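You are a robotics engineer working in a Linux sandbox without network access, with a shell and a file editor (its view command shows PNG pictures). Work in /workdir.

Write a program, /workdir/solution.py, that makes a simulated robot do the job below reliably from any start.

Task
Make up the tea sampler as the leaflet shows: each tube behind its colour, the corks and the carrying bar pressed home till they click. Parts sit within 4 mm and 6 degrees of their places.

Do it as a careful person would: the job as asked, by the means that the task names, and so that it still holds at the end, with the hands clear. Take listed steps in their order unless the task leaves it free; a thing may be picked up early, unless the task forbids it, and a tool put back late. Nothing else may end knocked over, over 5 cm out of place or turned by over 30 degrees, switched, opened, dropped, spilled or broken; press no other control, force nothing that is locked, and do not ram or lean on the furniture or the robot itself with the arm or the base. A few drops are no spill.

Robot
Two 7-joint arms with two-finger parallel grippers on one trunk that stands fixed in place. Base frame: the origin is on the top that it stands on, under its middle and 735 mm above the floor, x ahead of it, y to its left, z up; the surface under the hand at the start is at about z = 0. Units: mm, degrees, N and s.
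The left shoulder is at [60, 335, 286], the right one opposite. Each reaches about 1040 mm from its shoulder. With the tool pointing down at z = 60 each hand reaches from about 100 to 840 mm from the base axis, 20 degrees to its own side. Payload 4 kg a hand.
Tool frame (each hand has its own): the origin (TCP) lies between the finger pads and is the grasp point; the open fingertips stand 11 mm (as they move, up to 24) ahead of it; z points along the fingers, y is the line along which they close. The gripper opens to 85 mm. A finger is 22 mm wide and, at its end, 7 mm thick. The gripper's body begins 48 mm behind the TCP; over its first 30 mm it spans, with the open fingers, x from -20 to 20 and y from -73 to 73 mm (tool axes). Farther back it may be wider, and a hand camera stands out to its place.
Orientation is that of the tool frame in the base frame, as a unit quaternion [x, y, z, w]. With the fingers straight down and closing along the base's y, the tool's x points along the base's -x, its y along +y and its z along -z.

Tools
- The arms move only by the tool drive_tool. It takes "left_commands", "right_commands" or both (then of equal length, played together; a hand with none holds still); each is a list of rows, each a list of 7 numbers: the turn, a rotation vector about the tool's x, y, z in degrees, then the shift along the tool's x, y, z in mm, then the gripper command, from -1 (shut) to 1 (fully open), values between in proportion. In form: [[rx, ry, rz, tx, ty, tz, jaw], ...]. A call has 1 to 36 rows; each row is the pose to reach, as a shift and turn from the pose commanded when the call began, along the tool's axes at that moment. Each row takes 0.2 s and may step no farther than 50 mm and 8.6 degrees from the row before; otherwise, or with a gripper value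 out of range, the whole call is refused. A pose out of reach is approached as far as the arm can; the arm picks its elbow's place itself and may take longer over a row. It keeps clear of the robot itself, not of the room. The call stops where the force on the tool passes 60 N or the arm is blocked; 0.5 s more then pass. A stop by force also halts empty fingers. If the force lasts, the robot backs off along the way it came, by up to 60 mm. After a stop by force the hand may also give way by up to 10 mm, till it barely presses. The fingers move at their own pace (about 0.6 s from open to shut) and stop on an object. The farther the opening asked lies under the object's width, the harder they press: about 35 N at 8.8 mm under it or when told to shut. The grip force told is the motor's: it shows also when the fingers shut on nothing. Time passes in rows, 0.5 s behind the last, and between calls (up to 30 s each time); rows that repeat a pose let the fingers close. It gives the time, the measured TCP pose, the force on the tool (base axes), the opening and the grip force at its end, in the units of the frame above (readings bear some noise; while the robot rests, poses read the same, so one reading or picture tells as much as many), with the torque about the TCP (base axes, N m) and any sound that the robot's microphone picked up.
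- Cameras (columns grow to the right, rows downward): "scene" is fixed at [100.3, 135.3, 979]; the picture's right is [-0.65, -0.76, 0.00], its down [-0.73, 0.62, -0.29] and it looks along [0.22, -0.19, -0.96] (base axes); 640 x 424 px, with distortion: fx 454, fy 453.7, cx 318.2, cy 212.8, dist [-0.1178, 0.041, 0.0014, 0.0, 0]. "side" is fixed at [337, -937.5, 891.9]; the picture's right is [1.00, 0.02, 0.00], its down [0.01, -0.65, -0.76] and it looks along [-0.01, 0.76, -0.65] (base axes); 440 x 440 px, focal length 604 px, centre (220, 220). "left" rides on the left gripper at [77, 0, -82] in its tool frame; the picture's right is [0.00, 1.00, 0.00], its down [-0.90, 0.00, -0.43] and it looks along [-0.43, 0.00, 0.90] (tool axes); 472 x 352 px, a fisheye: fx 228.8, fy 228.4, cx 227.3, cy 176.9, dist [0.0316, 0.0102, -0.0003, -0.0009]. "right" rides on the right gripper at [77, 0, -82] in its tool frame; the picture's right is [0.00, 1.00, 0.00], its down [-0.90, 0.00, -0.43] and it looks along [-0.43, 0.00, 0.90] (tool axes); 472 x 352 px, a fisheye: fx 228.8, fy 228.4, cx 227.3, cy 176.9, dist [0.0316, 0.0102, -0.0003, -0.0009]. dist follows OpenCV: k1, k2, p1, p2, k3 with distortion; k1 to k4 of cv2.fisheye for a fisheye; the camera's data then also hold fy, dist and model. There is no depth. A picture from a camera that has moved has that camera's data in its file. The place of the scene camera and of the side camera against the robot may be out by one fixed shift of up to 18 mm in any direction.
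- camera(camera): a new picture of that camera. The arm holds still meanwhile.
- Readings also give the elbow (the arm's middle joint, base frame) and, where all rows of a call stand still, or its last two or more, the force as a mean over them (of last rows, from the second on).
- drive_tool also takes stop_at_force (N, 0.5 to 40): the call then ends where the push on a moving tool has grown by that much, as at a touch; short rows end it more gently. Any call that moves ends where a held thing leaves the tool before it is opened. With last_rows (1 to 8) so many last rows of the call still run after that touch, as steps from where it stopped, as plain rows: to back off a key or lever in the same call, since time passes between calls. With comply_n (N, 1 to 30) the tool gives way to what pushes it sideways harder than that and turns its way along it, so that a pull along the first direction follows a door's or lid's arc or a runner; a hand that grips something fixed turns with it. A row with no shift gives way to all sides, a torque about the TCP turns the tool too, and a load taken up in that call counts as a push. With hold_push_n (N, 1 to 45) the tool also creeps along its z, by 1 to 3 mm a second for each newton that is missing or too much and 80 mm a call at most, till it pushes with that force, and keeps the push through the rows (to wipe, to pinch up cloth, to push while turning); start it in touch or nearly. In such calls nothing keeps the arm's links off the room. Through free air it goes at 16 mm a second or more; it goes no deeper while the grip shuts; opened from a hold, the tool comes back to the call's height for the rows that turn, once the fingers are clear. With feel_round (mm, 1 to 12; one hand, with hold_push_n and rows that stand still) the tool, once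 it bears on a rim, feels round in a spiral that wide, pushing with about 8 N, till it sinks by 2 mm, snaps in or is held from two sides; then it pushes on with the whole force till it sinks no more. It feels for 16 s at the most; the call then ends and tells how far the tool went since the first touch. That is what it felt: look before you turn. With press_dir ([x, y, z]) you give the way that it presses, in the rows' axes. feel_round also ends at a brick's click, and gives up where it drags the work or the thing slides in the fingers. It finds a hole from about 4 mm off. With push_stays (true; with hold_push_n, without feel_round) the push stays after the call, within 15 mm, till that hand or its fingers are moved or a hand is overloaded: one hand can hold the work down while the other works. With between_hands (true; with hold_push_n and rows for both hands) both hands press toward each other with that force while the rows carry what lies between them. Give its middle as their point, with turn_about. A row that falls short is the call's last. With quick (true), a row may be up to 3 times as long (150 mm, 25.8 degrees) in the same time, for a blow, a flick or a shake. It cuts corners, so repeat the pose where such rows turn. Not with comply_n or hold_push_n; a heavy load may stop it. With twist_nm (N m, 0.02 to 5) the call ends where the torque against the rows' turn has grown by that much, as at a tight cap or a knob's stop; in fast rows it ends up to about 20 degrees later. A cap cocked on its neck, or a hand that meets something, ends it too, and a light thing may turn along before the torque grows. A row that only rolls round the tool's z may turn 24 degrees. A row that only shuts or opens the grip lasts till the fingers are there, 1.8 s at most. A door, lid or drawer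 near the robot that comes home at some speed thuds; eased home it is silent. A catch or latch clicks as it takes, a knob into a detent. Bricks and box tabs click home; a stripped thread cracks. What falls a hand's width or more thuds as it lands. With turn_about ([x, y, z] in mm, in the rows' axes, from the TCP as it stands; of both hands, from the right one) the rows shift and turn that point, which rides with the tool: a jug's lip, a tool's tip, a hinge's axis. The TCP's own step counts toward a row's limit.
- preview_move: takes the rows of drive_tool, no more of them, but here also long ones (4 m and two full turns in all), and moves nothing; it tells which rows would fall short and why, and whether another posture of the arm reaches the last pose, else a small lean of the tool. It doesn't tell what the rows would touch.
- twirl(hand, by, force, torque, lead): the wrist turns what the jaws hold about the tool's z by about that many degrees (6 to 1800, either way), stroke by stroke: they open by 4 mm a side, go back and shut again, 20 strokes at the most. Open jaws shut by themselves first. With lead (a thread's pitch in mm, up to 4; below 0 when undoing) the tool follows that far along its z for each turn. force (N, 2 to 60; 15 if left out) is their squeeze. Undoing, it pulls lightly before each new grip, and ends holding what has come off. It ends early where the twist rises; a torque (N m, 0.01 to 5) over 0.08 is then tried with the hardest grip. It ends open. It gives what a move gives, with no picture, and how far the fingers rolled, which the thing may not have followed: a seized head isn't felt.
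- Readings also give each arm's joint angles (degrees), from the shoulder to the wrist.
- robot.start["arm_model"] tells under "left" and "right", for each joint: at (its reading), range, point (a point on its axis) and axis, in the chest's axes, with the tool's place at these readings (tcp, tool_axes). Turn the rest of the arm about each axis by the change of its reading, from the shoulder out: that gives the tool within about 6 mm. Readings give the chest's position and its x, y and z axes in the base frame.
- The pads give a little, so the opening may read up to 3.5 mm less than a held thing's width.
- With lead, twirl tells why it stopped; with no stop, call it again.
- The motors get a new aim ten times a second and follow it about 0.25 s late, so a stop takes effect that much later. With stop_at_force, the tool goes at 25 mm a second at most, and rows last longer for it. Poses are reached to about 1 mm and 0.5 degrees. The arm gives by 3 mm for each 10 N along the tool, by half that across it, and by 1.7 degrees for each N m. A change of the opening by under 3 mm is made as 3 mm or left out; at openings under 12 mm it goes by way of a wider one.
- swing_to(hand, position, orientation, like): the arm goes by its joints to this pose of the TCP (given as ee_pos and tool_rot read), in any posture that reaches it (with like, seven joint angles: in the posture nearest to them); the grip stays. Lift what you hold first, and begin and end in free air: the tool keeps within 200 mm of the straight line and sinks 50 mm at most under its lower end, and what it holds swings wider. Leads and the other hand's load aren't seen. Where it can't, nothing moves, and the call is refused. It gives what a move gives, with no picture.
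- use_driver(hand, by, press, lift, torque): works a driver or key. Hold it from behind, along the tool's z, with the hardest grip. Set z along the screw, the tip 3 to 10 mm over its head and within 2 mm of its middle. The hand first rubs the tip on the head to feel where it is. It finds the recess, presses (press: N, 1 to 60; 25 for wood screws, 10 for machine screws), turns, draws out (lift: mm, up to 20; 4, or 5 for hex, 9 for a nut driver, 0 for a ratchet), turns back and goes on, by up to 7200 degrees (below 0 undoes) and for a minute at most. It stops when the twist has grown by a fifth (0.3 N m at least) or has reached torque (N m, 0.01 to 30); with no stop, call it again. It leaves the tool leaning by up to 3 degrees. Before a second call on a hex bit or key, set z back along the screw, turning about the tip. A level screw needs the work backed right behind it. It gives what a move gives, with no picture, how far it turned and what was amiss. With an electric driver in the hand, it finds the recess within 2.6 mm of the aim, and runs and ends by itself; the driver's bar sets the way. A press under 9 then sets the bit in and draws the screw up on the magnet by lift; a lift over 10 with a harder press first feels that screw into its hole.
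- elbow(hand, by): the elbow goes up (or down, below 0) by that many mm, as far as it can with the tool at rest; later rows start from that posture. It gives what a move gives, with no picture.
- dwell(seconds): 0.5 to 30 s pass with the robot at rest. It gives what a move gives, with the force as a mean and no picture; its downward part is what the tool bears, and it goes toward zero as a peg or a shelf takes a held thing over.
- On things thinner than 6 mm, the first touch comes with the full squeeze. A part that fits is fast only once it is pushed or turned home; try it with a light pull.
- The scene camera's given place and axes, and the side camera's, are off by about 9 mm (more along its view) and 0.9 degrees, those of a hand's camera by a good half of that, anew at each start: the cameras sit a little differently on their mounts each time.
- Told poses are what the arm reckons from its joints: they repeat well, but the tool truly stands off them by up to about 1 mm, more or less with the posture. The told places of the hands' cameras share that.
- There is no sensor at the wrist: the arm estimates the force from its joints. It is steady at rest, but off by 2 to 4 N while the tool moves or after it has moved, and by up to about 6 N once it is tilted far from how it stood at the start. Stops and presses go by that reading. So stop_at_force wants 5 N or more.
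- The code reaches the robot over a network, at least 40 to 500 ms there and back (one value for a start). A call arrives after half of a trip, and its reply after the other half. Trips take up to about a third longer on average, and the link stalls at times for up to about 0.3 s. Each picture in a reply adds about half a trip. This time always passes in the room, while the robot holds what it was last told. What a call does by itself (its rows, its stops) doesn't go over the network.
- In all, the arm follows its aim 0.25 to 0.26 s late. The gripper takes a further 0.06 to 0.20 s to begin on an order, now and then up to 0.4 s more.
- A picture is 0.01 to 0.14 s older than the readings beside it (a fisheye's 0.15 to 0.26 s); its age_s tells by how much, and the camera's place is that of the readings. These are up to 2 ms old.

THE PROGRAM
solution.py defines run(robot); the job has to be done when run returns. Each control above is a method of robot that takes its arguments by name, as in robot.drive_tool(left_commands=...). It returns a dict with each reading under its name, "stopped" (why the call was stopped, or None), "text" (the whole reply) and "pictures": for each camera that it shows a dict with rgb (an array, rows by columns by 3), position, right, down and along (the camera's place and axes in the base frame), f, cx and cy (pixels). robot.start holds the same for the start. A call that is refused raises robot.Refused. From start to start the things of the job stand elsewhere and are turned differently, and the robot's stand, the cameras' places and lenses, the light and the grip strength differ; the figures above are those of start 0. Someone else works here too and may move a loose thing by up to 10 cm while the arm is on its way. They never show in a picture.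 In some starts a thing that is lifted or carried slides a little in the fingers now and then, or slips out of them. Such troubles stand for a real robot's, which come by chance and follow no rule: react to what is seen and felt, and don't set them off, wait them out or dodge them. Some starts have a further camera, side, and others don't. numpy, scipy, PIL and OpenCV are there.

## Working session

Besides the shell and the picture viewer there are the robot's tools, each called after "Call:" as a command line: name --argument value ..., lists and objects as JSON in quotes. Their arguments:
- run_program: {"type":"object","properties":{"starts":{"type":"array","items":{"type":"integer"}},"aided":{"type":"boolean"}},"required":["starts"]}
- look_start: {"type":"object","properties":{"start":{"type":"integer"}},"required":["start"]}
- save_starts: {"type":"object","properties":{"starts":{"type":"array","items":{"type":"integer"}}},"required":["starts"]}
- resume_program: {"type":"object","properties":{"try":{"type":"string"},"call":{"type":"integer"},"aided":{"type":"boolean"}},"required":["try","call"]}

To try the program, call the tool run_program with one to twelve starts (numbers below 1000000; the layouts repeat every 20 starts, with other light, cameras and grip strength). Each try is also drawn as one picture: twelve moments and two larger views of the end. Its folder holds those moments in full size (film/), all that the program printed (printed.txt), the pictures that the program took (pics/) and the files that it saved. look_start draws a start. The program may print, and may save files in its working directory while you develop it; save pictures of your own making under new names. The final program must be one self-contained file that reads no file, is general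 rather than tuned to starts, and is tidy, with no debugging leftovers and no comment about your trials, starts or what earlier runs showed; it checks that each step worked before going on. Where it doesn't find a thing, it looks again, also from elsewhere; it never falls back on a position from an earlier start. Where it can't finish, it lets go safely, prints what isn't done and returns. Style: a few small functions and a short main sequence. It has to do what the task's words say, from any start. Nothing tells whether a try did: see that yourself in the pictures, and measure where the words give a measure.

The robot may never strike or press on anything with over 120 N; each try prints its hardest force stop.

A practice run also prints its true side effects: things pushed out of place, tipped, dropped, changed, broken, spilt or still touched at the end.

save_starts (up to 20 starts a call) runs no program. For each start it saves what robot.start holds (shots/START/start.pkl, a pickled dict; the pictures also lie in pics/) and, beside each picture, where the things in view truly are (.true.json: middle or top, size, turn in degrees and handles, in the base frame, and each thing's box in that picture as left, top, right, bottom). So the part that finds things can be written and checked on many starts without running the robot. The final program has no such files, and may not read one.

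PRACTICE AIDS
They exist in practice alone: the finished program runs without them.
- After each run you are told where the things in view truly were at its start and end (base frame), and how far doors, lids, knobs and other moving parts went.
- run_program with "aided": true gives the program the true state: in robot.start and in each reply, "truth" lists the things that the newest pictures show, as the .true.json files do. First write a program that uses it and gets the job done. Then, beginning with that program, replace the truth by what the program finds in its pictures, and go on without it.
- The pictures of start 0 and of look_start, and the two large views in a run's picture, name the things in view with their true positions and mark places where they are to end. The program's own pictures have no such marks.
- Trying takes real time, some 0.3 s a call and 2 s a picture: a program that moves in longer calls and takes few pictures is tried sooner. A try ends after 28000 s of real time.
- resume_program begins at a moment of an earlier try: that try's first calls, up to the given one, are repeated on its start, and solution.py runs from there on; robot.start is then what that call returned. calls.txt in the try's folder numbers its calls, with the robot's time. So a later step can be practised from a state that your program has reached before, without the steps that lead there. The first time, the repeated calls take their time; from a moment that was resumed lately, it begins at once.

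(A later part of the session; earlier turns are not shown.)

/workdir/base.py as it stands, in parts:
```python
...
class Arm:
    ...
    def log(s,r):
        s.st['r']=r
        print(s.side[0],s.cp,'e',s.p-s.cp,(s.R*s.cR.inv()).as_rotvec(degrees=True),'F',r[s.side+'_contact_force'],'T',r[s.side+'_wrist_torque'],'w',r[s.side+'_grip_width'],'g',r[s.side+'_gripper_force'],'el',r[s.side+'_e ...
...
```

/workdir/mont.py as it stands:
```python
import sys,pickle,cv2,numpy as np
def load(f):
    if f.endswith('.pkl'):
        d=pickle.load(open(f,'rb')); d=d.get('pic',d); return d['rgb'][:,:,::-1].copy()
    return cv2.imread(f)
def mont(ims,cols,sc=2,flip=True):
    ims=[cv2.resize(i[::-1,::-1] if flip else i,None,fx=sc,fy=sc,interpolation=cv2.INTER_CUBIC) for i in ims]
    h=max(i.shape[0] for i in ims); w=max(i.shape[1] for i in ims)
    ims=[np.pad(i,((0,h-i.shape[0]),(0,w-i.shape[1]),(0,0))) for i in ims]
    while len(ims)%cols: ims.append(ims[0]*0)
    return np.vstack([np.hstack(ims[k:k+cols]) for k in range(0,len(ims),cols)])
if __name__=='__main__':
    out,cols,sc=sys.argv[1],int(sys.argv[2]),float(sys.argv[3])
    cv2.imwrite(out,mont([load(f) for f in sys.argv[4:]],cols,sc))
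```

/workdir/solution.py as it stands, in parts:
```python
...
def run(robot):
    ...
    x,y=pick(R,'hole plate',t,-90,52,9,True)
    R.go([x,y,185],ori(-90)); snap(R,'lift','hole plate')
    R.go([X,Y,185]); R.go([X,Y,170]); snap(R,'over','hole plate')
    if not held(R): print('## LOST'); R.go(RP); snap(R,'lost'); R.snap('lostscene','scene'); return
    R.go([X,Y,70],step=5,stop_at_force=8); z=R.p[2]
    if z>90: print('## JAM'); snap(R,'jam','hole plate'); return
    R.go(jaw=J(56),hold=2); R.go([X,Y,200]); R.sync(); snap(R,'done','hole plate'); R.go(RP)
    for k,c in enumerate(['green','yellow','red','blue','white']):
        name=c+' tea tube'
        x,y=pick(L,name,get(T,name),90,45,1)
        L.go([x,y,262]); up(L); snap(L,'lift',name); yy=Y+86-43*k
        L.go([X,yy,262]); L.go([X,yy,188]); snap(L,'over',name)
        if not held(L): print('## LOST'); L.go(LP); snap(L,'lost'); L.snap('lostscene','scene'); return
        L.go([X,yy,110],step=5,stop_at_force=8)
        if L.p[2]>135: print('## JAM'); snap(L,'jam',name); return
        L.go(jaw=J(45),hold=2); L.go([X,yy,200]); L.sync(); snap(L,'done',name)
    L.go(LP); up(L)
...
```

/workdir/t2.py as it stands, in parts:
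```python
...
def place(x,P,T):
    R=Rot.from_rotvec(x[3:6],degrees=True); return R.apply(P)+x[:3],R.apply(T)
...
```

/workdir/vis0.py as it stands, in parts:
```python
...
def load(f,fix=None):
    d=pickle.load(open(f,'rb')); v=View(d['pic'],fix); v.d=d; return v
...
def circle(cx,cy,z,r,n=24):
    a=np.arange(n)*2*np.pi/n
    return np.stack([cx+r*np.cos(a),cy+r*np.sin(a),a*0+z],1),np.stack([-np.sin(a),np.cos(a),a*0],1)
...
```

View /workdir/v/a.png

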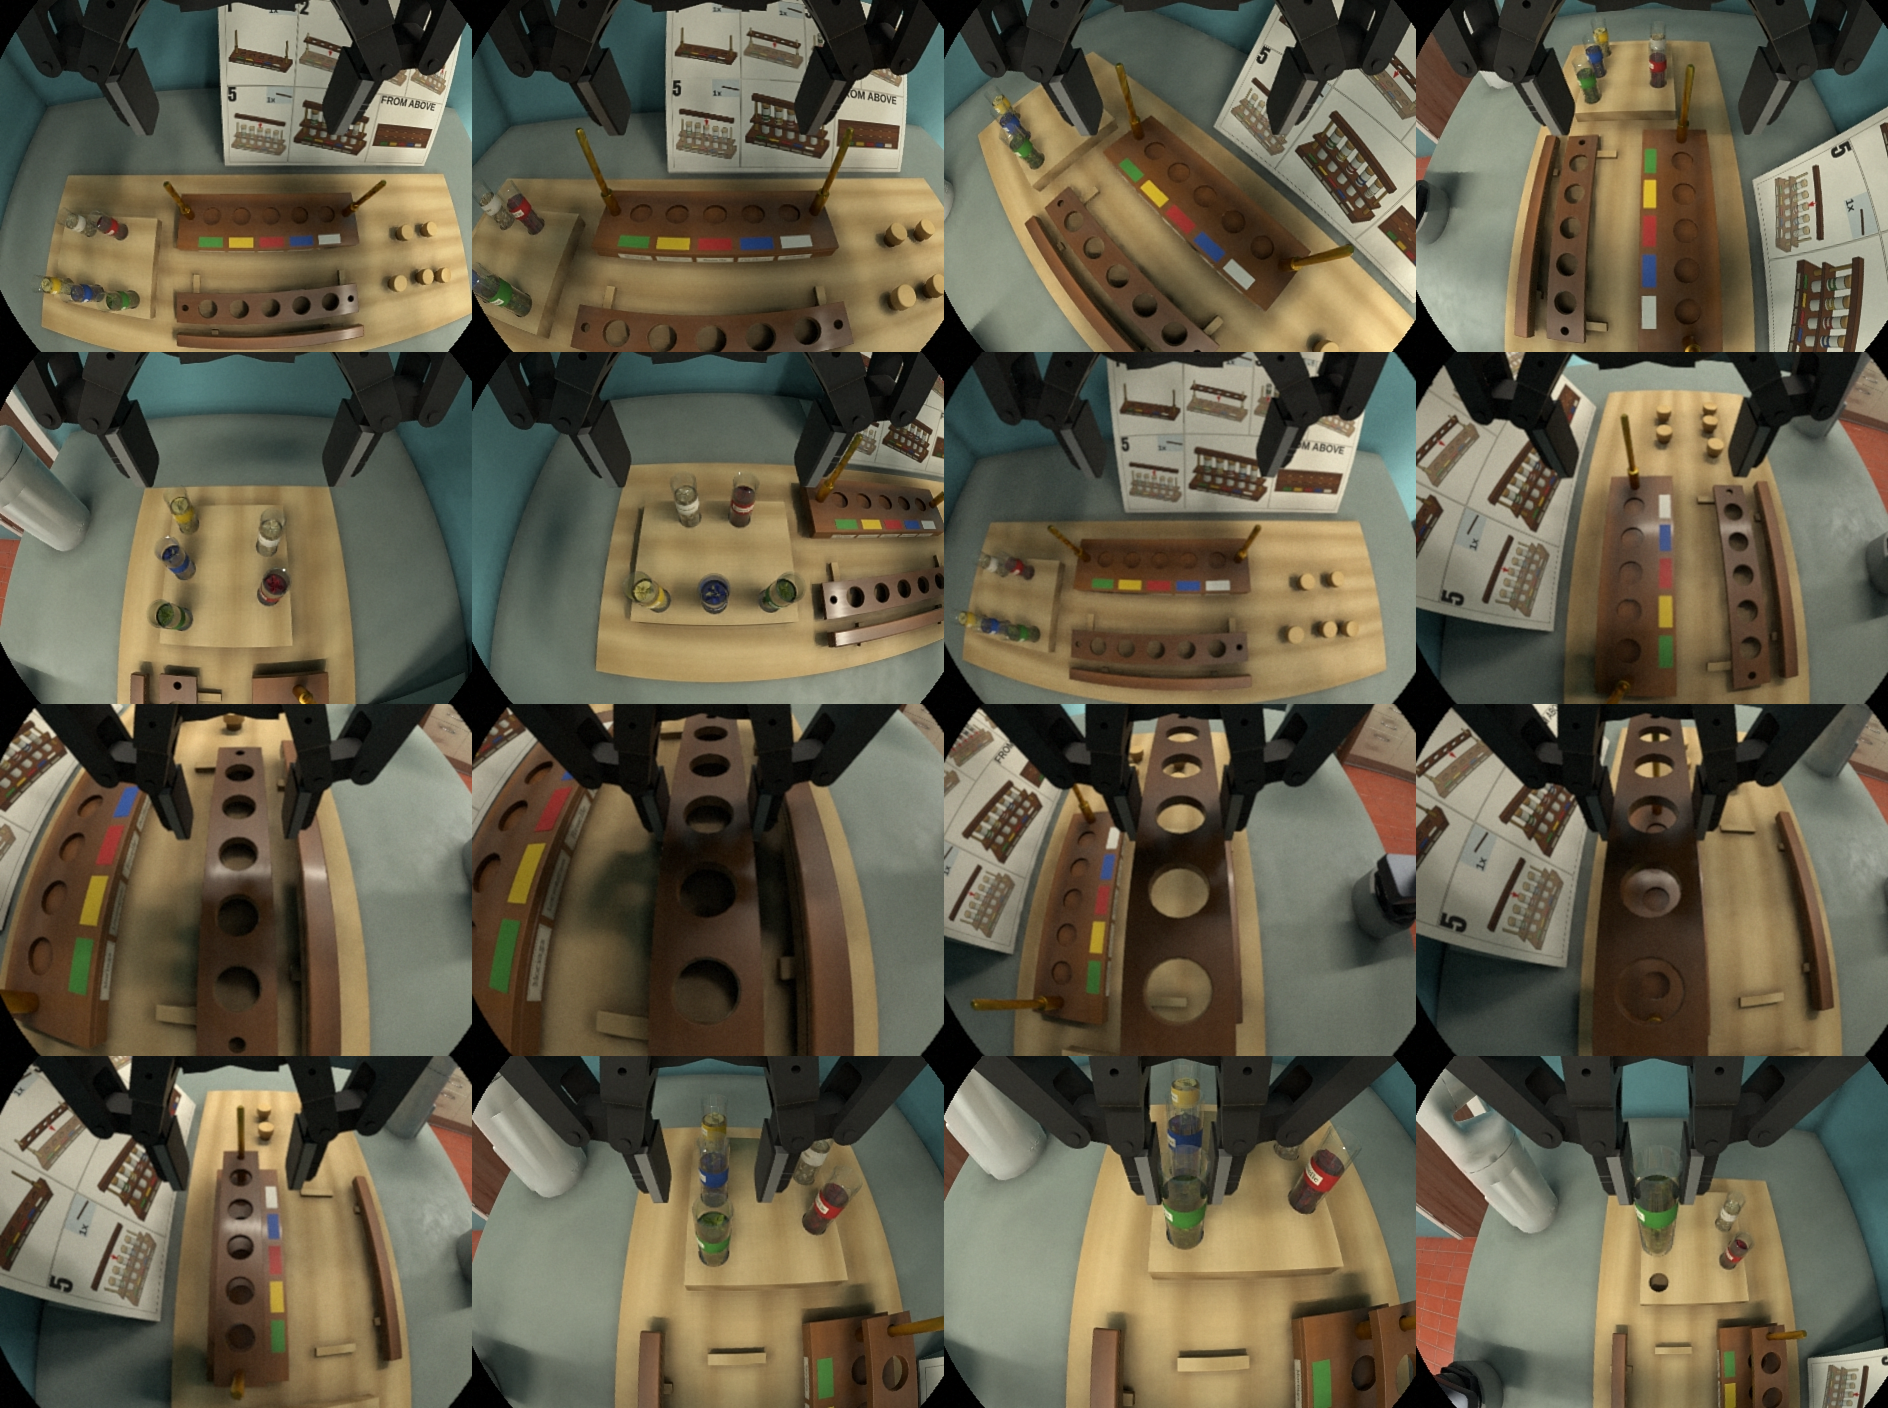

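```bash
cd /workdir && python3 - <<'E'
import pickle,glob,numpy as np
np.set_printoptions(precision=1,suppress=True)
d=pickle.load(open('runs/008_start3/013_r_lift.pkl','rb'))
for t in d['truth']: 
    if t['name'] in('hole plate',): print(t)
for s in (3,10,16,1):
  print('start',s)
  out=[]
  for f in sorted(glob.glob(f'runs/008_start{s}/0*.pkl')):
    tag=f.split('_')[-1][:-4]
    if tag not in('grip','lift','over'): continue
    d=pickle.load(open(f,'rb'))
    c=[t for t in d['truth'] if t['name'] in('hole plate','cork','carrying bar') or 'tube' in t['name']]
    def dist(t):
        v=np.array(t['centre'])-d['p']; v[2]+=48 if 'tube' in t['name'] else 15
        return np.linalg.norm(v)
    t=min(c,key=dist)
    out.append(f"{t['name'][:5] if tag=='grip' else ''} {np.array(t['centre'])-d['p']} y{t['yaw']} t{t['tilt']}")
    if tag=='over': print(' |'.join(out)); out=[]
E
```

```text
{'name': 'hole plate', 'centre': [308.0, 20.0, 173.0], 'size': [260.0, 44.0, 8.0], 'yaw': -90.0, 'tilt': 0, 'foot_top_z': [168.0, 178.0]}
start 3
hole  [  0.3   0.2 -12.6] y-98.0 t0 | [  0.2  -0.3 -12.6] y-90.0 t0 | [  0.   -0.3 -12.6] y-90.0 t0
green [  0.3  -0.1 -48.3] y-90.0 t0 | [  0.2   0.1 -48.9] y-90.0 t0 | [ -0.2  -0.1 -48.3] y-79.0 t0
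yello [  0.2   0.  -48.3] y-90.0 t0 | [  0.3   0.3 -49. ] y-90.0 t0 | [  0.   -0.6 -48.9] y-90.0 t0
red t [ -0.1   0.2 -48. ] y-90.0 t0 | [  0.1   0.3 -48.9] y-90.0 t0 | [  0.3  -0.1 -47.9] y-77.0 t0
blue  [  0.   -0.2 -48.1] y-90.0 t0 | [  0.5   0.2 -47.9] y-90.0 t0 | [  0.   -0.3 -49.1] y-90.0 t0
white [  0.3  -0.1 -47.9] y-90.0 t0 | [  0.6   0.1 -48.1] y-90.0 t0 | [  0.1  -0.3 -48.8] y-90.0 t0
cork [  0.6  -1.2 -22. ] y-77.0 t1 | [ -0.1  -1.1 -22.1] y-77.0 t1 | [  0.2  -1.1 -22.3] y-77.0 t1
cork [  0.2   0.6 -22.5] y-90.0 t1 | [  0.2   0.5 -21.9] y-90.0 t1 | [ -0.2   0.2 -22.3] y-90.0 t1
cork [  0.2  -0.2 -23.2] y52.0 t0 | [  0.5  -0.2 -23.2] y52.0 t0 | [  0.1  -0.1 -22.7] y52.0 t0
cork [  0.1  -0.4 -23.2] y-90.0 t1 | [  0.   -0.8 -22.9] y-90.0 t1 | [ -0.4   0.3 -22.9] y-90.0 t0
cork [  0.6  -0.6 -23.1] y-90.0 t1 | [  0.4  -0.5 -23.2] y-90.0 t1 | [ -0.2  -0.5 -22.1] y-90.0 t1
carry [  0.    0.  -16.9] y-90.0 t0 | [ -0.1  -0.6 -19.3] y-90.0 t0 | [  0.   -0.4 -20. ] y-90.0 t0
start 10
hole  [ -0.1  -0.3 -13.4] y-90.0 t0 | [ -0.3  -0.6 -13. ] y-90.0 t0 | [ -0.3  -0.1 -13.8] y-90.0 t0
green [  0.6   0.  -48. ] y-90.0 t1 | [ -0.3  -0.5 -48.2] y-90.0 t0 | [  0.3  -0.5 -48.1] y-90.0 t0
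yello [ -0.1  -0.3 -48.1] y-90.0 t0 | [ -0.5  -1.  -48.5] y-90.0 t0 | [  0.2   0.  -49.2] y-90.0 t0
red t [  0.    0.4 -48.1] y-90.0 t0 | [  0.1   0.3 -48.3] y-90.0 t0 | [  0.2  -0.4 -49. ] y-90.0 t0
blue  [  0.3   0.1 -47.9] y-90.0 t1 | [  0.2   0.2 -48.7] y-90.0 t1 | [  0.3   0.3 -49. ] y-90.0 t1
white [  0.1   0.4 -47.8] y-90.0 t0 | [ -0.4  -0.1 -48.6] y-90.0 t0 | [  0.4   0.5 -48.5] y-90.0 t0
cork [  0.    0.2 -21.7] y-90.0 t1 | [ -0.3   0.4 -22.4] y-90.0 t1 | [  0.2   0.7 -22.6] y-90.0 t1
cork [ -0.4  -0.5 -22. ] y-90.0 t1 | [  0.2  -0.1 -22.3] y-90.0 t1 | [  0.4  -0.7 -21.7] y-90.0 t1
cork [  0.    0.  -22.7] y-90.0 t0 | [  0.1  -0.4 -22.9] y-90.0 t0 | [ -0.3   0.  -23.1] y-90.0 t0
cork [ -0.1   0.  -22.8] y-90.0 t1 | [  0.4   0.3 -22.8] y-90.0 t1 | [  0.3   0.6 -21.6] y-90.0 t1
cork [  0.5   0.  -22.6] y-90.0 t1 | [ -0.2   0.4 -22.9] y-90.0 t1 | [ -0.1   0.6 -22.2] y-90.0 t1
carry [ -0.1   0.  -16.4] y-90.0 t0 | [ -0.3   0.4 -17.3] y-90.0 t0 | [ -0.1   0.4 -16.6] y-90.0 t0
start 16
hole  [  0.6  -0.2 -13.1] y-90.0 t0 | [  0.    0.2 -13.4] y-90.0 t0 | [  0.3  -0.3 -12.9] y-90.0 t0
green [ -0.4   0.2 -47.8] y-90.0 t1 | [  0.1  -0.2 -47.9] y-90.0 t0 | [  0.4  -0.2 -48. ] y-90.0 t0
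yello [  0.5  -0.3 -48.1] y-90.0 t0 | [ -0.1  -0.1 -48.1] y-90.0 t0 | [  0.4  -0.1 -48.1] y-90.0 t0
red t [ -0.1  -0.1 -47.7] y-90.0 t0 | [  0.1  -0.7 -48.1] y-90.0 t0 | [  0.3  -0.5 -48.2] y-90.0 t0
blue  [ -0.1  -0.1 -48. ] y-90.0 t0 | [ -0.4  -0.1 -48.8] y-90.0 t0 | [  0.1  -0.1 -47.5] y-90.0 t0
white [  0.6  -0.4 -48.3] y-90.0 t1 | [ -0.2   0.  -48.9] y-90.0 t0 | [ -0.3  -1.4 -48.4] y-90.0 t1
cork [  0.2   0.5 -21.9] y103.0 t1 | [  0.3   0.  -22.9] y103.0 t1 | [  0.    0.8 -21.7] y103.0 t1
cork [ -0.2   0.1 -21.8] y-90.0 t1 | [  0.1  -0.3 -22.2] y-90.0 t1 | [  0.3  -0.4 -21.8] y-90.0 t1
cork [  0.    0.1 -22.1] y-90.0 t1 | [  0.    0.3 -22. ] y-90.0 t1 | [  0.5  -0.4 -21.6] y-90.0 t1
cork [  0.3  -0.1 -22. ] y-90.0 t1 | [  0.4  -0.6 -22. ] y-90.0 t1 | [  1.1   0.6 -22.2] y-90.0 t1
cork [  0.2  -0.2 -22.9] y-90.0 t1 | [ -0.4  -0.6 -23.1] y-90.0 t1 | [  0.4   0.1 -21.8] y-90.0 t1
carry [  0.8   0.2 -16.6] y-90.0 t0 | [  0.5  -0.2 -17.2] y-90.0 t0 | [  0.8   0.4 -17.1] y-90.0 t0
start 1
hole  [  0.9  -0.4 -13. ] y-82.0 t0 | [  0.   -0.9 -13.5] y-90.0 t0 | [  0.7  -0.4 -12.6] y-90.0 t0
green [  0.6   0.  -47. ] y-90.0 t1 | [  0.5   0.3 -47.1] y-90.0 t1 | [  0.1   0.  -46.8] y-90.0 t1
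yello [  0.6   0.  -47.8] y-90.0 t1 | [  0.2  -0.5 -47.9] y-90.0 t1 | [  0.8  -0.6 -47.5] y-98.0 t0
red t [  0.9   0.2 -47.8] y-90.0 t1 | [ -0.2   0.1 -47.7] y-90.0 t1 | [  0.3  -0.3 -47.7] y-90.0 t1
blue  [  0.7  -0.3 -47.7] y-90.0 t1 | [ -0.2   0.  -47.9] y-90.0 t1 | [  0.3  -0.7 -47.7] y-90.0 t1
white [  0.8  -0.1 -48. ] y-90.0 t1 | [  0.5  -0.2 -47.9] y-90.0 t1 | [  0.   -1.2 -48.1] y-90.0 t0
cork [  0.1  -0.8 -22.1] y-96.0 t1 | [  0.4  -1.3 -22.5] y-96.0 t1 | [  0.5  -1.2 -22.9] y-96.0 t1
cork [  0.7   0.4 -22.6] y-90.0 t1 | [  0.2   0.6 -22.3] y-90.0 t1 | [  0.1   0.1 -22.9] y-90.0 t1
cork [  0.9  -0.4 -22.2] y-90.0 t1 | [  0.2  -0.9 -22.6] y-90.0 t1 | [  0.6  -0.8 -22. ] y-90.0 t1
cork [  0.6  -0.1 -23.3] y-90.0 t1 | [  0.8  -0.3 -23.1] y-90.0 t1 | [  0.7  -0.5 -23.1] y-90.0 t1
cork [  0.5  -0.1 -23. ] y-90.0 t1 | [  0.5  -0.2 -22.4] y-90.0 t1 | [  0.8   0.  -22.6] y-90.0 t1
carry [  0.6   0.3 -16.7] y-90.0 t0 | [  0.1   0.3 -17. ] y-90.0 t0 | [  0.4  -0.3 -17.1] y-90.0 t0
```

```bash
mkdir -p /workdir/src && cd /workdir && cat > src/a_vision.py <<'E'
import cv2
import numpy as np
from scipy import ndimage
from scipy.optimize import linear_sum_assignment
from scipy.spatial.transform import Rotation

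# The kit, in mm. A part's frame lies in the middle of its top face, with y along its length.
BOARD_Z, RACK_Z = 9.0, 33.0
SLOTS = 43.0 * np.arange(-2, 3)
POST_Y, LABEL_X = 118.0, -39.0


# ---------------------------------------------------------------- poses (4 x 4 matrices)

def motion(x=0.0, y=0.0, z=0.0, rx=0.0, ry=0.0, rz=0.0):
    pose = np.eye(4)
    pose[:3, :3] = Rotation.from_rotvec([rx, ry, rz], degrees=True).as_matrix()
    pose[:3, 3] = x, y, z
    return pose


def carry(pose, points):
    return np.asarray(points) @ pose[:3, :3].T + pose[:3, 3]


def heading(pose):
    return np.degrees(np.arctan2(-pose[0, 1], pose[1, 1]))


# ---------------------------------------------------------------- outlines: rows of point and direction

def line(a, b, gap=4.0):
    a, b = np.array(a, float), np.array(b, float)
    length = np.linalg.norm(b - a)
    count = max(3, int(length / gap))
    along = (np.arange(count)[:, None] + 1) / (count + 1)
    return np.hstack([a + along * (b - a), np.tile((b - a) / length, (count, 1))])


def box(x, y, z, width, length, gap=4.0):
    corners = [(x + i * width / 2, y + j * length / 2, z) for i, j in ((1, 1), (-1, 1), (-1, -1), (1, -1))]
    return np.vstack([line(corners[k - 1], corners[k], gap) for k in range(4)])


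def ring(y, z, radius, count=28):
    a = np.arange(count) * 2 * np.pi / count
    return np.column_stack([radius * np.cos(a), y + radius * np.sin(a), 0 * a + z, -np.sin(a), np.cos(a), 0 * a])


def labels_outline(eye):
    return np.vstack([box(LABEL_X, y, 0, 14.4, 34.4, 3) for y in SLOTS])


def plate_outline(eye):
    return np.vstack([box(0, 0, 0, 44, 260, 6)] + [ring(y, 0, 13.3) for y in SLOTS]
                     + [ring(y, 0, 4.5, 10) for y in (-POST_Y, POST_Y)])


# ---------------------------------------------------------------- seeing

class View:
    """A hand camera's picture. `mount` is the hand's correction of the camera's told place."""

    def __init__(self, picture, told, mount):
        self.lens, self.told, self.mount = picture, told, mount
        self.rgb = picture["rgb"].astype(np.float32)

    @property
    def pose(self):
        return self.told @ motion(*self.mount)

    def project(self, points):
        q = carry(np.linalg.inv(self.pose), points)
        off_axis = np.hypot(q[..., 0], q[..., 1]) + 1e-9
        angle = np.arctan2(off_axis, q[..., 2])
        gain = angle * np.polyval([*self.lens["dist"][::-1], 1], angle ** 2) / off_axis
        return np.stack([self.lens["cx"] + self.lens["f"] * gain * q[..., 0],
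                         self.lens["cy"] + self.lens["fy"] * gain * q[..., 1]], -1)

    def inside(self, pixels):
        size = np.array(self.rgb.shape[1::-1])
        off_centre = np.linalg.norm(pixels - [self.lens["cx"], self.lens["cy"]], axis=-1)
        return np.all((pixels > 5) & (pixels < size - 6), -1) & (off_centre < 1.04 * self.lens["f"])

    def colours(self, pixels):
        return np.stack([ndimage.map_coordinates(self.rgb[..., c], [pixels[..., 1], pixels[..., 0]], order=1)
                         for c in range(3)], -1)

    def edge_field(self, grid):
        """Edges on a grid of points, as complex numbers: twice their direction, and 1 if clear."""
        pixels = self.project(grid).astype(np.float32)
        flat = cv2.remap(np.log(self.rgb + 25), pixels, None, cv2.INTER_LINEAR)
        flat = cv2.GaussianBlur(flat, None, 0.8)
        slope = np.gradient(flat, axis=0) + 1j * np.gradient(flat, axis=1)
        field = (slope ** 2).sum(-1) / ((abs(slope) ** 2).sum(-1) + 0.03 ** 2)
        return field * self.inside(pixels)

    def trace(self, outline, pose, reach):
        """The outline's points that have an edge within reach, that edge's pixels, and its normals."""
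        rows = outline(carry(np.linalg.inv(pose), self.pose[:3, 3]))
        rows = rows[self.inside(self.project(carry(pose, rows[:, :3])))]
        pixels = self.project(carry(pose, rows[:, :3]))
        along = self.project(carry(pose, rows[:, :3] + 0.1 * rows[:, 3:])) - pixels
        along /= np.linalg.norm(along, axis=1, keepdims=True) + 1e-12
        normal = along[:, ::-1] * [1, -1]
        steps = np.arange(-reach - 1, reach + 1.1, 0.5)
        across = pixels[:, None] + normal[:, None] * steps[:, None]
        profile = np.log(sum(self.colours(across + k * along[:, None]) for k in (-1, 0, 1)) / 3 + 60)
        slope = np.linalg.norm(ndimage.gaussian_filter1d(profile, 1.2, 1, order=1, mode="nearest"), axis=2)
        peak = np.argmax(slope[:, 2:-2], 1) + 2
        a, b, c = (slope[np.arange(len(peak)), peak + k] for k in (-1, 0, 1))
        offset = steps[peak] + 0.25 * (a - c) / np.minimum(a - 2 * b + c, -1e-9)
        found = (b >= a) & (b >= c) & (b > 0.01)
        return rows[found, :3], (pixels + normal * offset[:, None])[found], normal[found], len(rows)


def search(views, outline, around, span, turns=(0,), count=1, cell=1.0):
    """The best places for an outline, up to span (x, y) from a pose and level with it, with their scores."""
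    rows = outline(np.array([0.0, 0.0, 1e4]))
    half = int(np.linalg.norm(rows[:, :2], axis=1).max() / cell) + 2
    xs, ys = (cell * np.arange(-int(s / cell) - half, int(s / cell) + half + 1) for s in span)
    grid = np.stack(np.meshgrid(xs, ys, [0.0], indexing="ij"), -1)[:, :, 0]
    scores = np.zeros((len(turns), len(xs), len(ys)), np.float32)
    for z in np.unique(rows[:, 2]):
        field = sum(view.edge_field(carry(around, grid + [0, 0, z])) for view in views) / len(views)
        layer = rows[rows[:, 2] == z]
        for score, turn in zip(scores, turns):
            spin = np.exp(1j * np.radians(turn))
            spots = (layer[:, 0] + 1j * layer[:, 1]) * spin / cell + half * (1 + 1j)
            kernel = np.zeros((2 * half + 1,) * 2, complex)
            np.add.at(kernel, (np.rint(spots.real).astype(int), np.rint(spots.imag).astype(int)),
                      -((layer[:, 3] + 1j * layer[:, 4]) * spin) ** 2 / len(rows))
            score += sum(cv2.filter2D(np.float32(part(field)), -1, np.float32(part(kernel))) for part in (np.real, np.imag))
    scores, grid = scores[:, half:-half, half:-half], grid[half:-half, half:-half]
    places = []
    for _ in range(count):
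        k, i, j = np.unravel_index(np.argmax(scores), scores.shape)
        places.append((around @ motion(*grid[i, j], rz=turns[k]), float(scores[k, i, j])))
        scores[:, np.linalg.norm(grid - grid[i, j], axis=-1) < 22] = -1
    return places


def solve(misfit, start, slack, tolerance, rounds=4):
    """Robust least squares. Each unknown is held to zero within about its slack; no slack fixes it."""
    slack, x = np.array(slack, float), np.array(start, float)
    free = np.flatnonzero(slack)
    for _ in range(rounds):
        errors = misfit(x)
        slopes = np.column_stack([(misfit(x + 1e-3 * np.eye(len(x))[k]) - errors) / 1e-3 for k in free])
        weighted = slopes.T / (1 + (errors / tolerance) ** 2)
        hold = slack[free] ** -2.0
        x[free] -= np.linalg.solve(weighted @ slopes + np.diag(hold), weighted @ errors + hold * x[free])
    return x


def edge_errors(views, traces, pose):
    return np.concatenate([((view.project(carry(pose, points)) - pixels) * normals).sum(1)
                           for view, (points, pixels, normals, _) in zip(views, traces)])


def refine(views, outline, pose, slack, reaches=(3, 2, 2)):
    """Fits a pose to the pictures' edges. Gives it and the share of the outline that lies on an edge."""
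    change = np.zeros(6)
    for reach in reaches:
        traces = [view.trace(outline, pose @ motion(*change), reach) for view in views]
        change = solve(lambda c: edge_errors(views, traces, pose @ motion(*c)), change, slack, reach / 5)
    pose = pose @ motion(*change)
    return pose, np.sum(abs(edge_errors(views, traces, pose)) < 0.7) / max(1, sum(t[3] for t in traces))


def calibrate(views, racks):
    """Fits the camera's mount, in place, and the rack's pose to views of the labels from several sides."""
    mount = views[0].mount
    rack = motion(*racks[0][:2, 3], RACK_Z, rz=heading(racks[0]))

    def misfit(x):
        mount[:] = x[6:]
        return edge_errors(views, traces, rack @ motion(*x[:6]))

    x = np.r_[np.zeros(6), mount]
    for tolerance in (20, 1, 0.4):
        traces = [view.trace(labels_outline, pose, 2) for view, pose in zip(views, racks)]
        x = solve(misfit, x, [50, 50, 0, 0, 0, 10, 10, 10, 10, 1, 1, 1], tolerance)
        racks = [rack @ motion(*x[:6])] * len(views)
    return racks[0], np.mean(abs(misfit(x)) < 0.7)
E
cat > off.py <<'E'
import pickle,glob,sys,time,os
exec(open('/workdir/src/a_vision.py').read())
np.set_printoptions(precision=2,suppress=True,linewidth=170)
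MOUNT_R=Rotation.from_matrix(np.array([[0,1,0],[-.902,0,-.4317],[-.4317,0,.902]]).T)
def load(f,mount):
    d=pickle.load(open(f,'rb')); p=d['pic']; T=np.eye(4)
    T[:3,:3]=Rotation.from_matrix(np.array([p['right'],p['down'],p['along']]).T).as_matrix()
    T[:3,3]=d['p']+T[:3,:3]@MOUNT_R.inv().apply([77,0,-82])
    v=View(p,T,mount); v.d=d; v.f=f
    v.tcp=np.eye(4); v.tcp[:3,:3]=T[:3,:3]@MOUNT_R.inv().as_matrix(); v.tcp[:3,3]=d['p']
    return v
def save(f,im): cv2.imwrite(f,np.clip(im,0,255).astype(np.uint8)[:,:,::-1])
STARTS=[0,1,2,3,5,8,10,16]
def files(s,pat): return sorted(glob.glob(f'/workdir/runs/008_start{s}/*{pat}.pkl'))
def truth(s): return pickle.load(open(f'/workdir/runs/008_start{s}/start.pkl','rb'))['truth']
def get(T,name,near=None):
    c=[t for t in T if t['name']==name]
    if not c: return None
    return min(c,key=lambda t:np.linalg.norm(np.array(t['centre'])-near)) if near is not None else c[0]
def draw(v,items,sc=3):
    im=cv2.resize(v.rgb,None,fx=sc,fy=sc,interpolation=cv2.INTER_CUBIC)
    for outline,pose in items:
        rows=outline(carry(np.linalg.inv(pose),v.pose[:3,3]))
        for u in (v.project(carry(pose,rows[:,:3]))+.5)*sc-.5: cv2.circle(im,(int(round(u[0])),int(round(u[1]))),1,(0,255,255),-1)
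    return im
def xyz(p): return np.r_[p[:3,3],heading(p)]
E
cat > o1.py <<'E'
from off import *
cal={}
for s in STARTS:
  rk=np.array(get(truth(s),'sampler rack')['centre'])
  for h in 'lr':
    m=np.zeros(6); V=[load(f,m) for f in files(s,f'_{h}_cal')]
    t0=time.time()
    c=search(V[:1],labels_outline,motion(400,0,RACK_Z),(200,300),np.arange(-30,31,3),count=2,cell=2)
    t1=time.time()
    racks=[];sup=[]
    for v in V:
        p,sc=max((search([v],labels_outline,c[0][0]@motion(z=dz),(25,25),(-2,0,2),cell=1.5)[0] for dz in(-12,-4,4,12)),key=lambda a:a[1])
        p,su=refine([v],labels_outline,p,[9,9,9,1,1,3],(4,3,2)); racks.append(p); sup+=[sc,su]
    rack,su=calibrate(V,racks)
    cal[s,h]=(m.copy(),rack)
    print(s,h,'%.2f %.2f'%(c[0][1],c[1][1]),np.array(sup),xyz(rack)-[rk[0]+8,rk[1],33,0],'%.2f'%su,m,'%.1f %.1f'%(t1-t0,time.time()-t1))
pickle.dump(cal,open('cal.pkl','wb'))
E
python3 o1.py
```

```text
0 l 0.84 0.67 [0.91 0.92 0.92 1.   0.92 1.   0.93 0.99] [ 0.58 -0.35  0.   -0.37] 1.00 [ 1.02 -2.01 -8.35 -0.43 -0.24  0.07] 0.3 0.5
0 r 0.90 0.71 [0.91 0.89 0.93 1.   0.92 0.99 0.9  0.99] [ 0.15 -0.41  0.   -0.6 ] 0.98 [ 3.62  2.46  2.27  0.4  -0.53  0.61] 0.2 0.5
1 l 0.85 0.67 [0.89 0.97 0.92 0.99 0.93 1.   0.93 0.97] [-1.33  0.01  0.    0.02] 0.99 [-8.87 -5.56 -8.99  0.27  0.43 -0.4 ] 0.3 0.5
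1 r 0.89 0.73 [0.91 1.   0.91 0.99 0.92 0.99 0.9  0.97] [-1.18 -0.4   0.    0.16] 0.99 [ 0.01 -1.94 -0.3  -0.23 -0.06 -0.01] 0.2 0.5
2 l 0.87 0.71 [0.93 1.   0.94 1.   0.93 1.   0.94 0.94] [-0.11 -0.46  0.   -0.14] 1.00 [-1.75  0.09  8.58 -0.94 -0.08  0.29] 0.2 0.5
2 r 0.89 0.71 [0.91 0.93 0.93 0.99 0.91 0.98 0.9  0.96] [0.33 0.5  0.   0.16] 0.98 [-4.77 -6.13 -1.67 -0.36  0.32 -0.01] 0.3 0.5
3 l 0.87 0.68 [0.91 0.99 0.94 0.99 0.92 1.   0.93 0.97] [-0.05 -0.36  0.   -1.09] 0.99 [-4.5  -1.57 -3.02 -0.43 -0.16  0.9 ] 0.3 0.6
3 r 0.90 0.71 [0.9  0.97 0.91 0.99 0.92 0.99 0.9  0.97] [ 0.18 -0.88  0.   -0.06] 0.98 [ 0.61  0.28 -1.22  0.43  0.14 -0.26] 0.3 0.7
5 l 0.88 0.71 [0.9  0.96 0.92 0.99 0.93 1.   0.92 0.98] [-0.51 -0.86  0.   -0.26] 0.97 [ 2.74  0.88  1.   -0.54  0.21 -0.03] 0.3 0.6
5 r 0.88 0.73 [0.92 0.99 0.93 1.   0.93 1.   0.92 0.96] [-1.13  0.81  0.    0.33] 0.99 [-4.34  1.73 -1.05 -0.14  0.67 -0.46] 0.3 0.6
8 l 0.90 0.70 [0.92 0.9  0.92 1.   0.94 1.   0.91 1.  ] [-0.58 -0.34  0.    0.25] 1.00 [ 0.6   0.74  2.1  -0.2  -0.05 -0.31] 0.3 0.5
8 r 0.88 0.70 [0.92 1.   0.91 1.   0.92 1.   0.9  1.  ] [-0.41  1.23  0.    0.48] 0.99 [-4.72 -4.43  5.86  0.44  0.76 -0.2 ] 0.2 0.6
10 l 0.90 0.72 [0.92 0.94 0.93 1.   0.93 1.   0.92 1.  ] [ 0.36 -0.74  0.   -0.29] 1.00 [-1.84  2.97  2.81 -0.06  0.04  0.57] 0.3 0.6
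10 r 0.88 0.71 [0.92 0.97 0.94 1.   0.92 0.98 0.91 0.99] [-0.02  0.65  0.    0.14] 0.99 [-0.08  4.98 -1.34  0.5   0.15  0.19] 0.3 0.5
16 l 0.86 0.67 [0.9  0.96 0.93 1.   0.93 0.99 0.93 0.95] [-0.99  1.13  0.    0.84] 0.99 [-4.67 -3.35 -8.58 -0.17 -0.47 -1.01] 0.3 0.6
16 r 0.88 0.71 [0.91 0.87 0.93 1.   0.92 0.99 0.9  0.96] [-0.78  0.21  0.   -0.07] 0.99 [-3.25 -1.34  5.36  0.11 -0.14 -0.42] 0.2 0.5
```

```bash
cd /workdir && d=runs/008_start10; python3 mont.py v/a.png 4 1 $d/019_* $d/029_* $d/039_* $d/040_* $d/041_* $d/042_* $d/045_* $d/057_* $d/069_* $d/070_* $d/071_* $d/072_* $d/074_* $d/075_* $d/076_* $d/077_*
```

```text
(no output)
```

View /workdir/v/a.png

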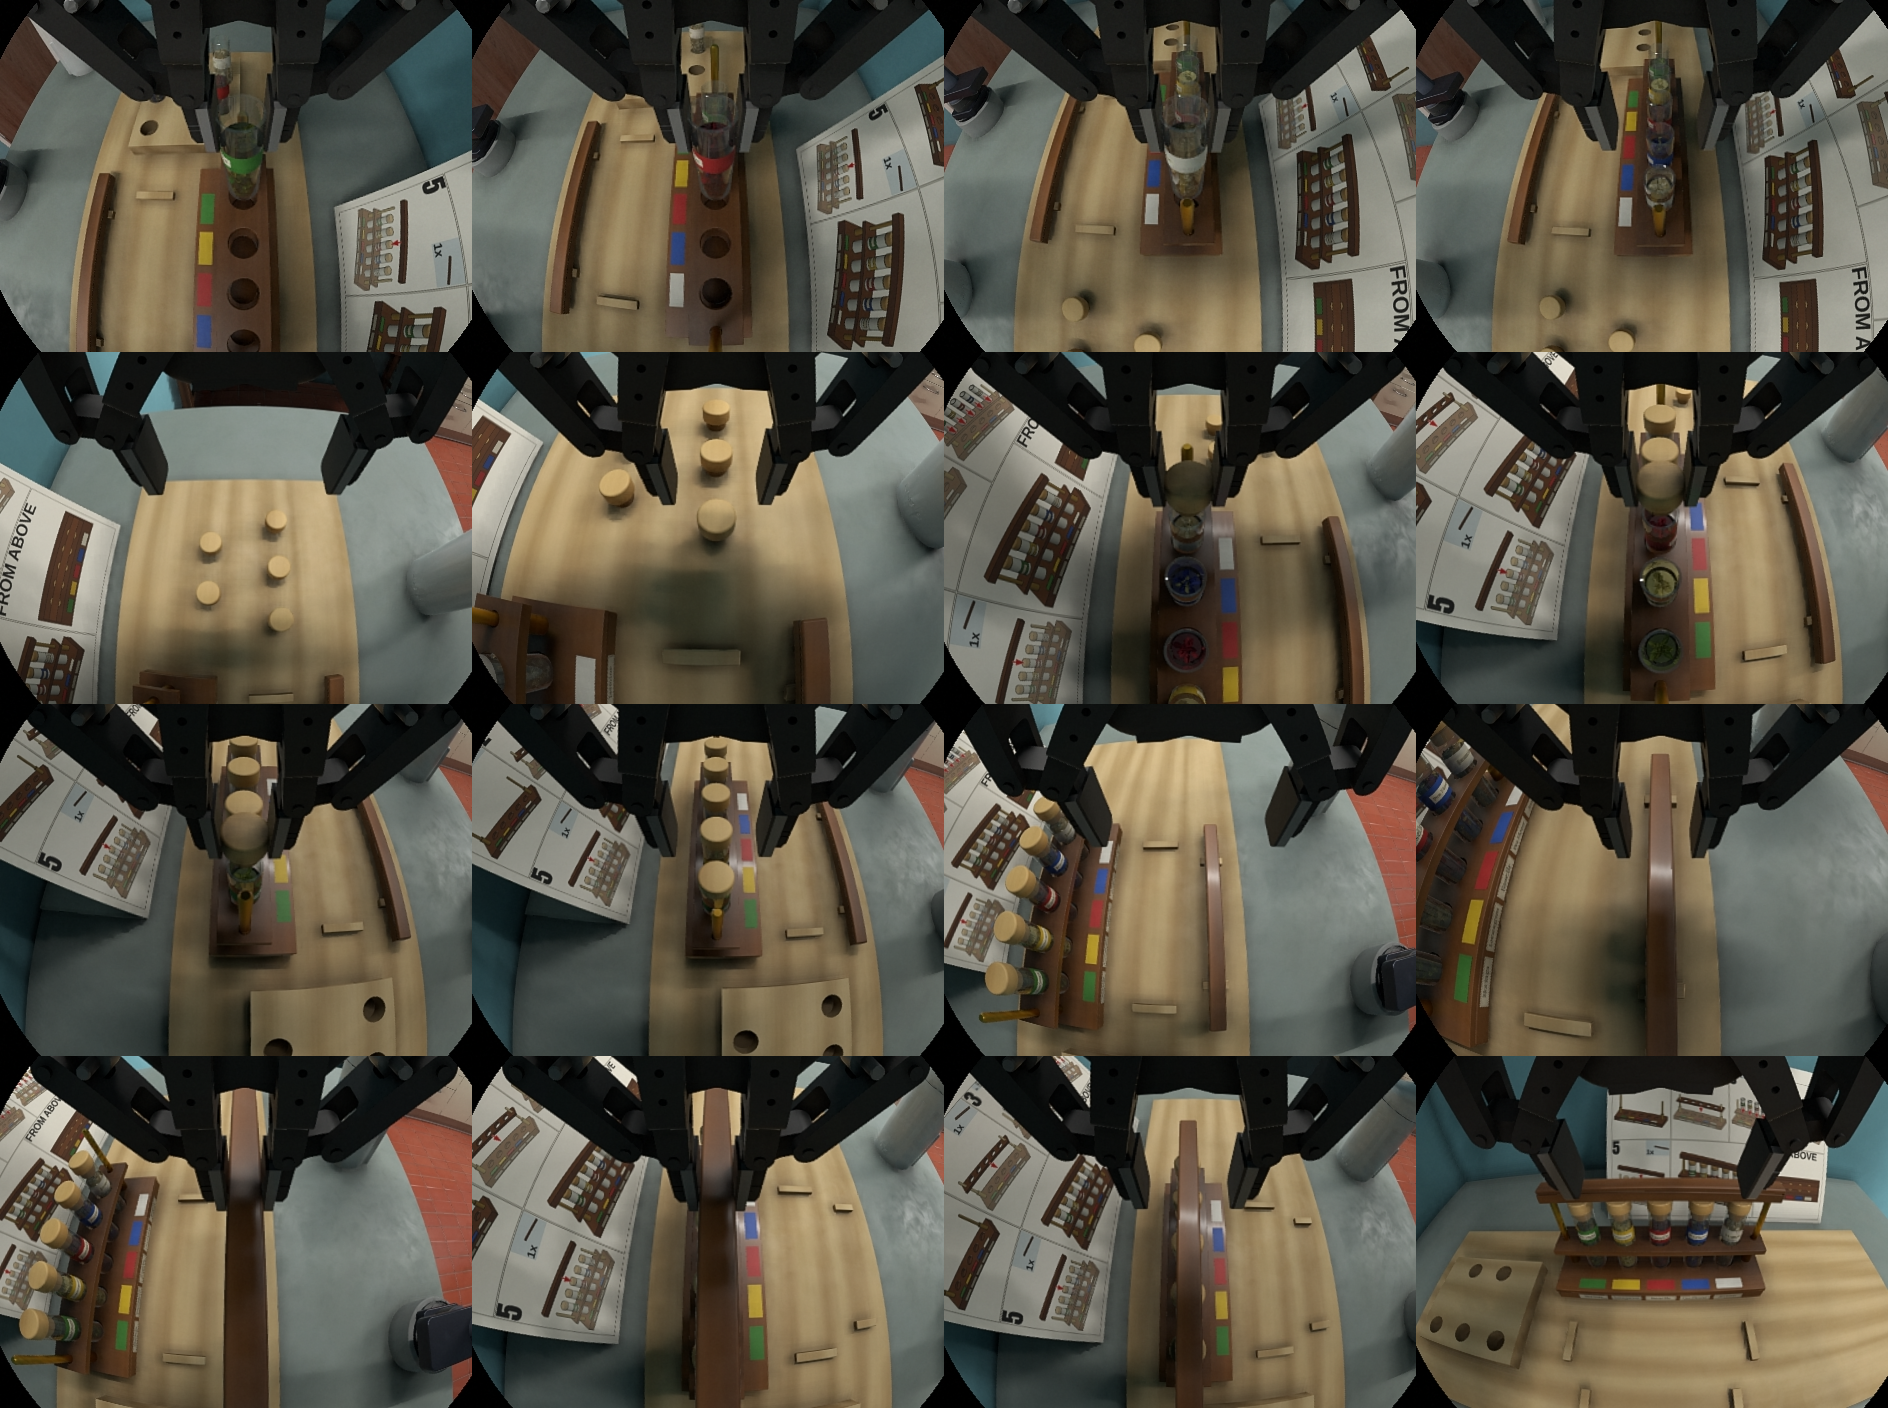

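```bash
cd /workdir && cat > o2.py <<'E'
from off import *
cal=pickle.load(open('cal.pkl','rb'))
ims=[]
for s,idx in ((10,('016','021','026','031','036')),(1,('017','022','027','032','037'))):
  row=[]
  for k,c in zip(idx,['green','yellow','red','blue','white']):
    v=load(glob.glob(f'runs/008_start{s}/{k}*')[0],cal[s,'l'][0])
    x,y,_=get(truth(s),c+' tea tube')['centre']
    Z,X=np.meshgrid(np.arange(125,10,-.2),np.arange(x-25,x+25,.2),indexing='ij')
    uv=v.project(np.stack([X,X*0+y-12.5,Z],-1)).astype(np.float32)
    im=cv2.remap(v.rgb,uv,None,cv2.INTER_CUBIC)*1.4
    for z in range(10,125,10):
        cv2.line(im,(0,int((125-z)*5)),(15,int((125-z)*5)),(255,255,255),1); cv2.putText(im,str(z),(16,int((125-z)*5)+4),0,.4,(255,255,255))
    row.append(im)
  ims.append(np.hstack(row))
save('v/a.png',np.vstack(ims))
E
python3 o2.py
```

```text
(no output)
```

View /workdir/v/a.png

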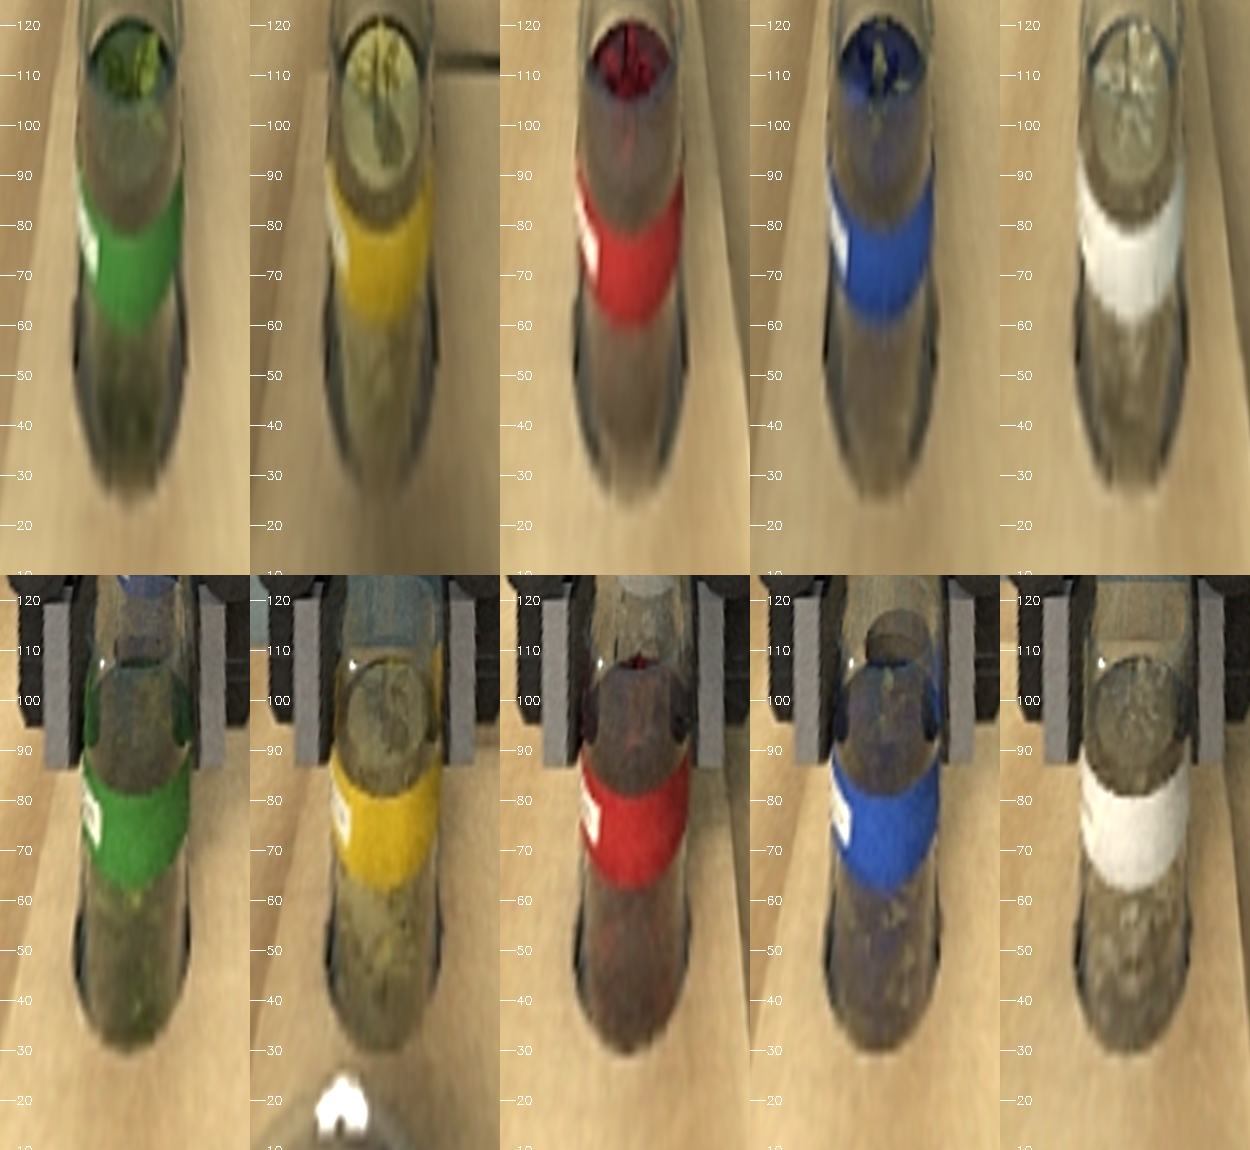

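```bash
cd /workdir && cat >> src/a_vision.py <<'E'


def near_side(eye, z, radius, count=36):
    rows = ring(0, z, radius, count)
    return rows[((eye[:2] - rows[:, :2]) * rows[:, :2]).sum(1) > 0]
E
cat > o3.py <<'E'
from off import *
cal=pickle.load(open('cal.pkl','rb'))
def fitq(V,model,q,slack,reaches=(3,2,2)):
    # model(q) -> outline, pose ; points are re-generated so keep index
    q=np.array(q,float); d=np.zeros(len(q))
    for reach in reaches:
        data=[]
        for v in V:
            o,pose=model(q+d); eye=carry(np.linalg.inv(pose),v.pose[:3,3]); rows=o(eye)
            P,px,n,_=v.trace(o,pose,reach)
            idx=[np.argmin(abs(rows[:,:3]-p).sum(1)) for p in P]
            data.append((eye,idx,px,n))
        def f(d):
            o,pose=model(q+d)
            return np.concatenate([((v.project(carry(pose,o(eye)[idx,:3]))-px)*n).sum(1) for v,(eye,idx,px,n) in zip(V,data)])
        d=solve(f,d,slack,reach/5)
    return q+d,np.mean(abs(f(d))<.7)
def arc(eye,z,r):
    a0=np.arctan2(eye[1],eye[0]); w=np.arccos(min(1,13/np.hypot(*eye[:2])))
    a=a0+np.linspace(-w,w,15)*.9
    return np.column_stack([r*np.cos(a),r*np.sin(a),0*a+z,-np.sin(a),np.cos(a),0*a])
out=[]
for s in (0,1,2,10):
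  for k,c in enumerate(['green','yellow','red','blue','white']):
    m=cal[s,'l'][0]
    V=[load(f,m) for f in files(s,'l_stand')+[files(s,'l_hover')[k]]]
    x,y,_=get(truth(s),c+' tea tube')['centre']
    q,su=fitq(V,lambda q:(lambda eye:np.vstack([arc(eye,q[2],q[4]),arc(eye,q[3],q[4])]),motion(q[0],q[1],0)),[x,y,80,62,12.7],[9]*5)
    out.append([*(q-[x,y,0,0,0]),su])
out=np.array(out); print('tube',out.mean(0),out.std(0))
out=[]
for s in (0,1,2,10,3,16):
  for k in range(5):
    m=cal[s,'r'][0]
    V=[load(f,m) for f in [files(s,'r_cal')[0],files(s,'r_corks')[k],files(s,'r_hover')[k+1]]]
    x,y,_=get(V[-1].d['truth'],'cork',V[-1].d['p'])['centre']
    q,su=fitq(V,lambda q:(lambda eye:np.vstack([ring(0,q[2],q[3]),arc(eye,q[4],q[5])]),motion(q[0],q[1],0)),[x,y,35,13,21,13.5],[9]*6)
    out.append([*(q-[x,y,0,0,0,0]),su])
out=np.array(out); print('cork',out.mean(0),out.std(0))
ims=[]
for s in (0,1,2,10,3,16):
  row=[]
  for f in (files(s,'r_corks')[0],files(s,'r_hover')[1],files(s,'r_hover')[3],files(s,'r_lift')[2],files(s,'r_over')[1],files(s,'r_over')[4]):
    v=load(f,cal[s,'r'][0]); t=get(v.d['truth'],'cork',v.d['p']); u=v.project(np.array(t['centre'],float)).astype(int)
    row.append(cv2.resize(v.rgb[u[1]-40:u[1]+40,u[0]-40:u[0]+40][::-1,::-1],None,fx=3,fy=3,interpolation=cv2.INTER_CUBIC))
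  ims.append(np.vstack(row))
save('v/a.png',np.hstack(ims)*1.15)
E
python3 o3.py
```

```text
tube [ 0.42 -0.44 79.34 62.57 12.7   0.71] [0.41 0.47 2.07 2.1  0.4  0.12]
cork [-0.29 -0.05 33.71 12.83 16.38 11.88  0.71] [0.39 0.84 1.33 0.16 2.15 0.66 0.08]
```

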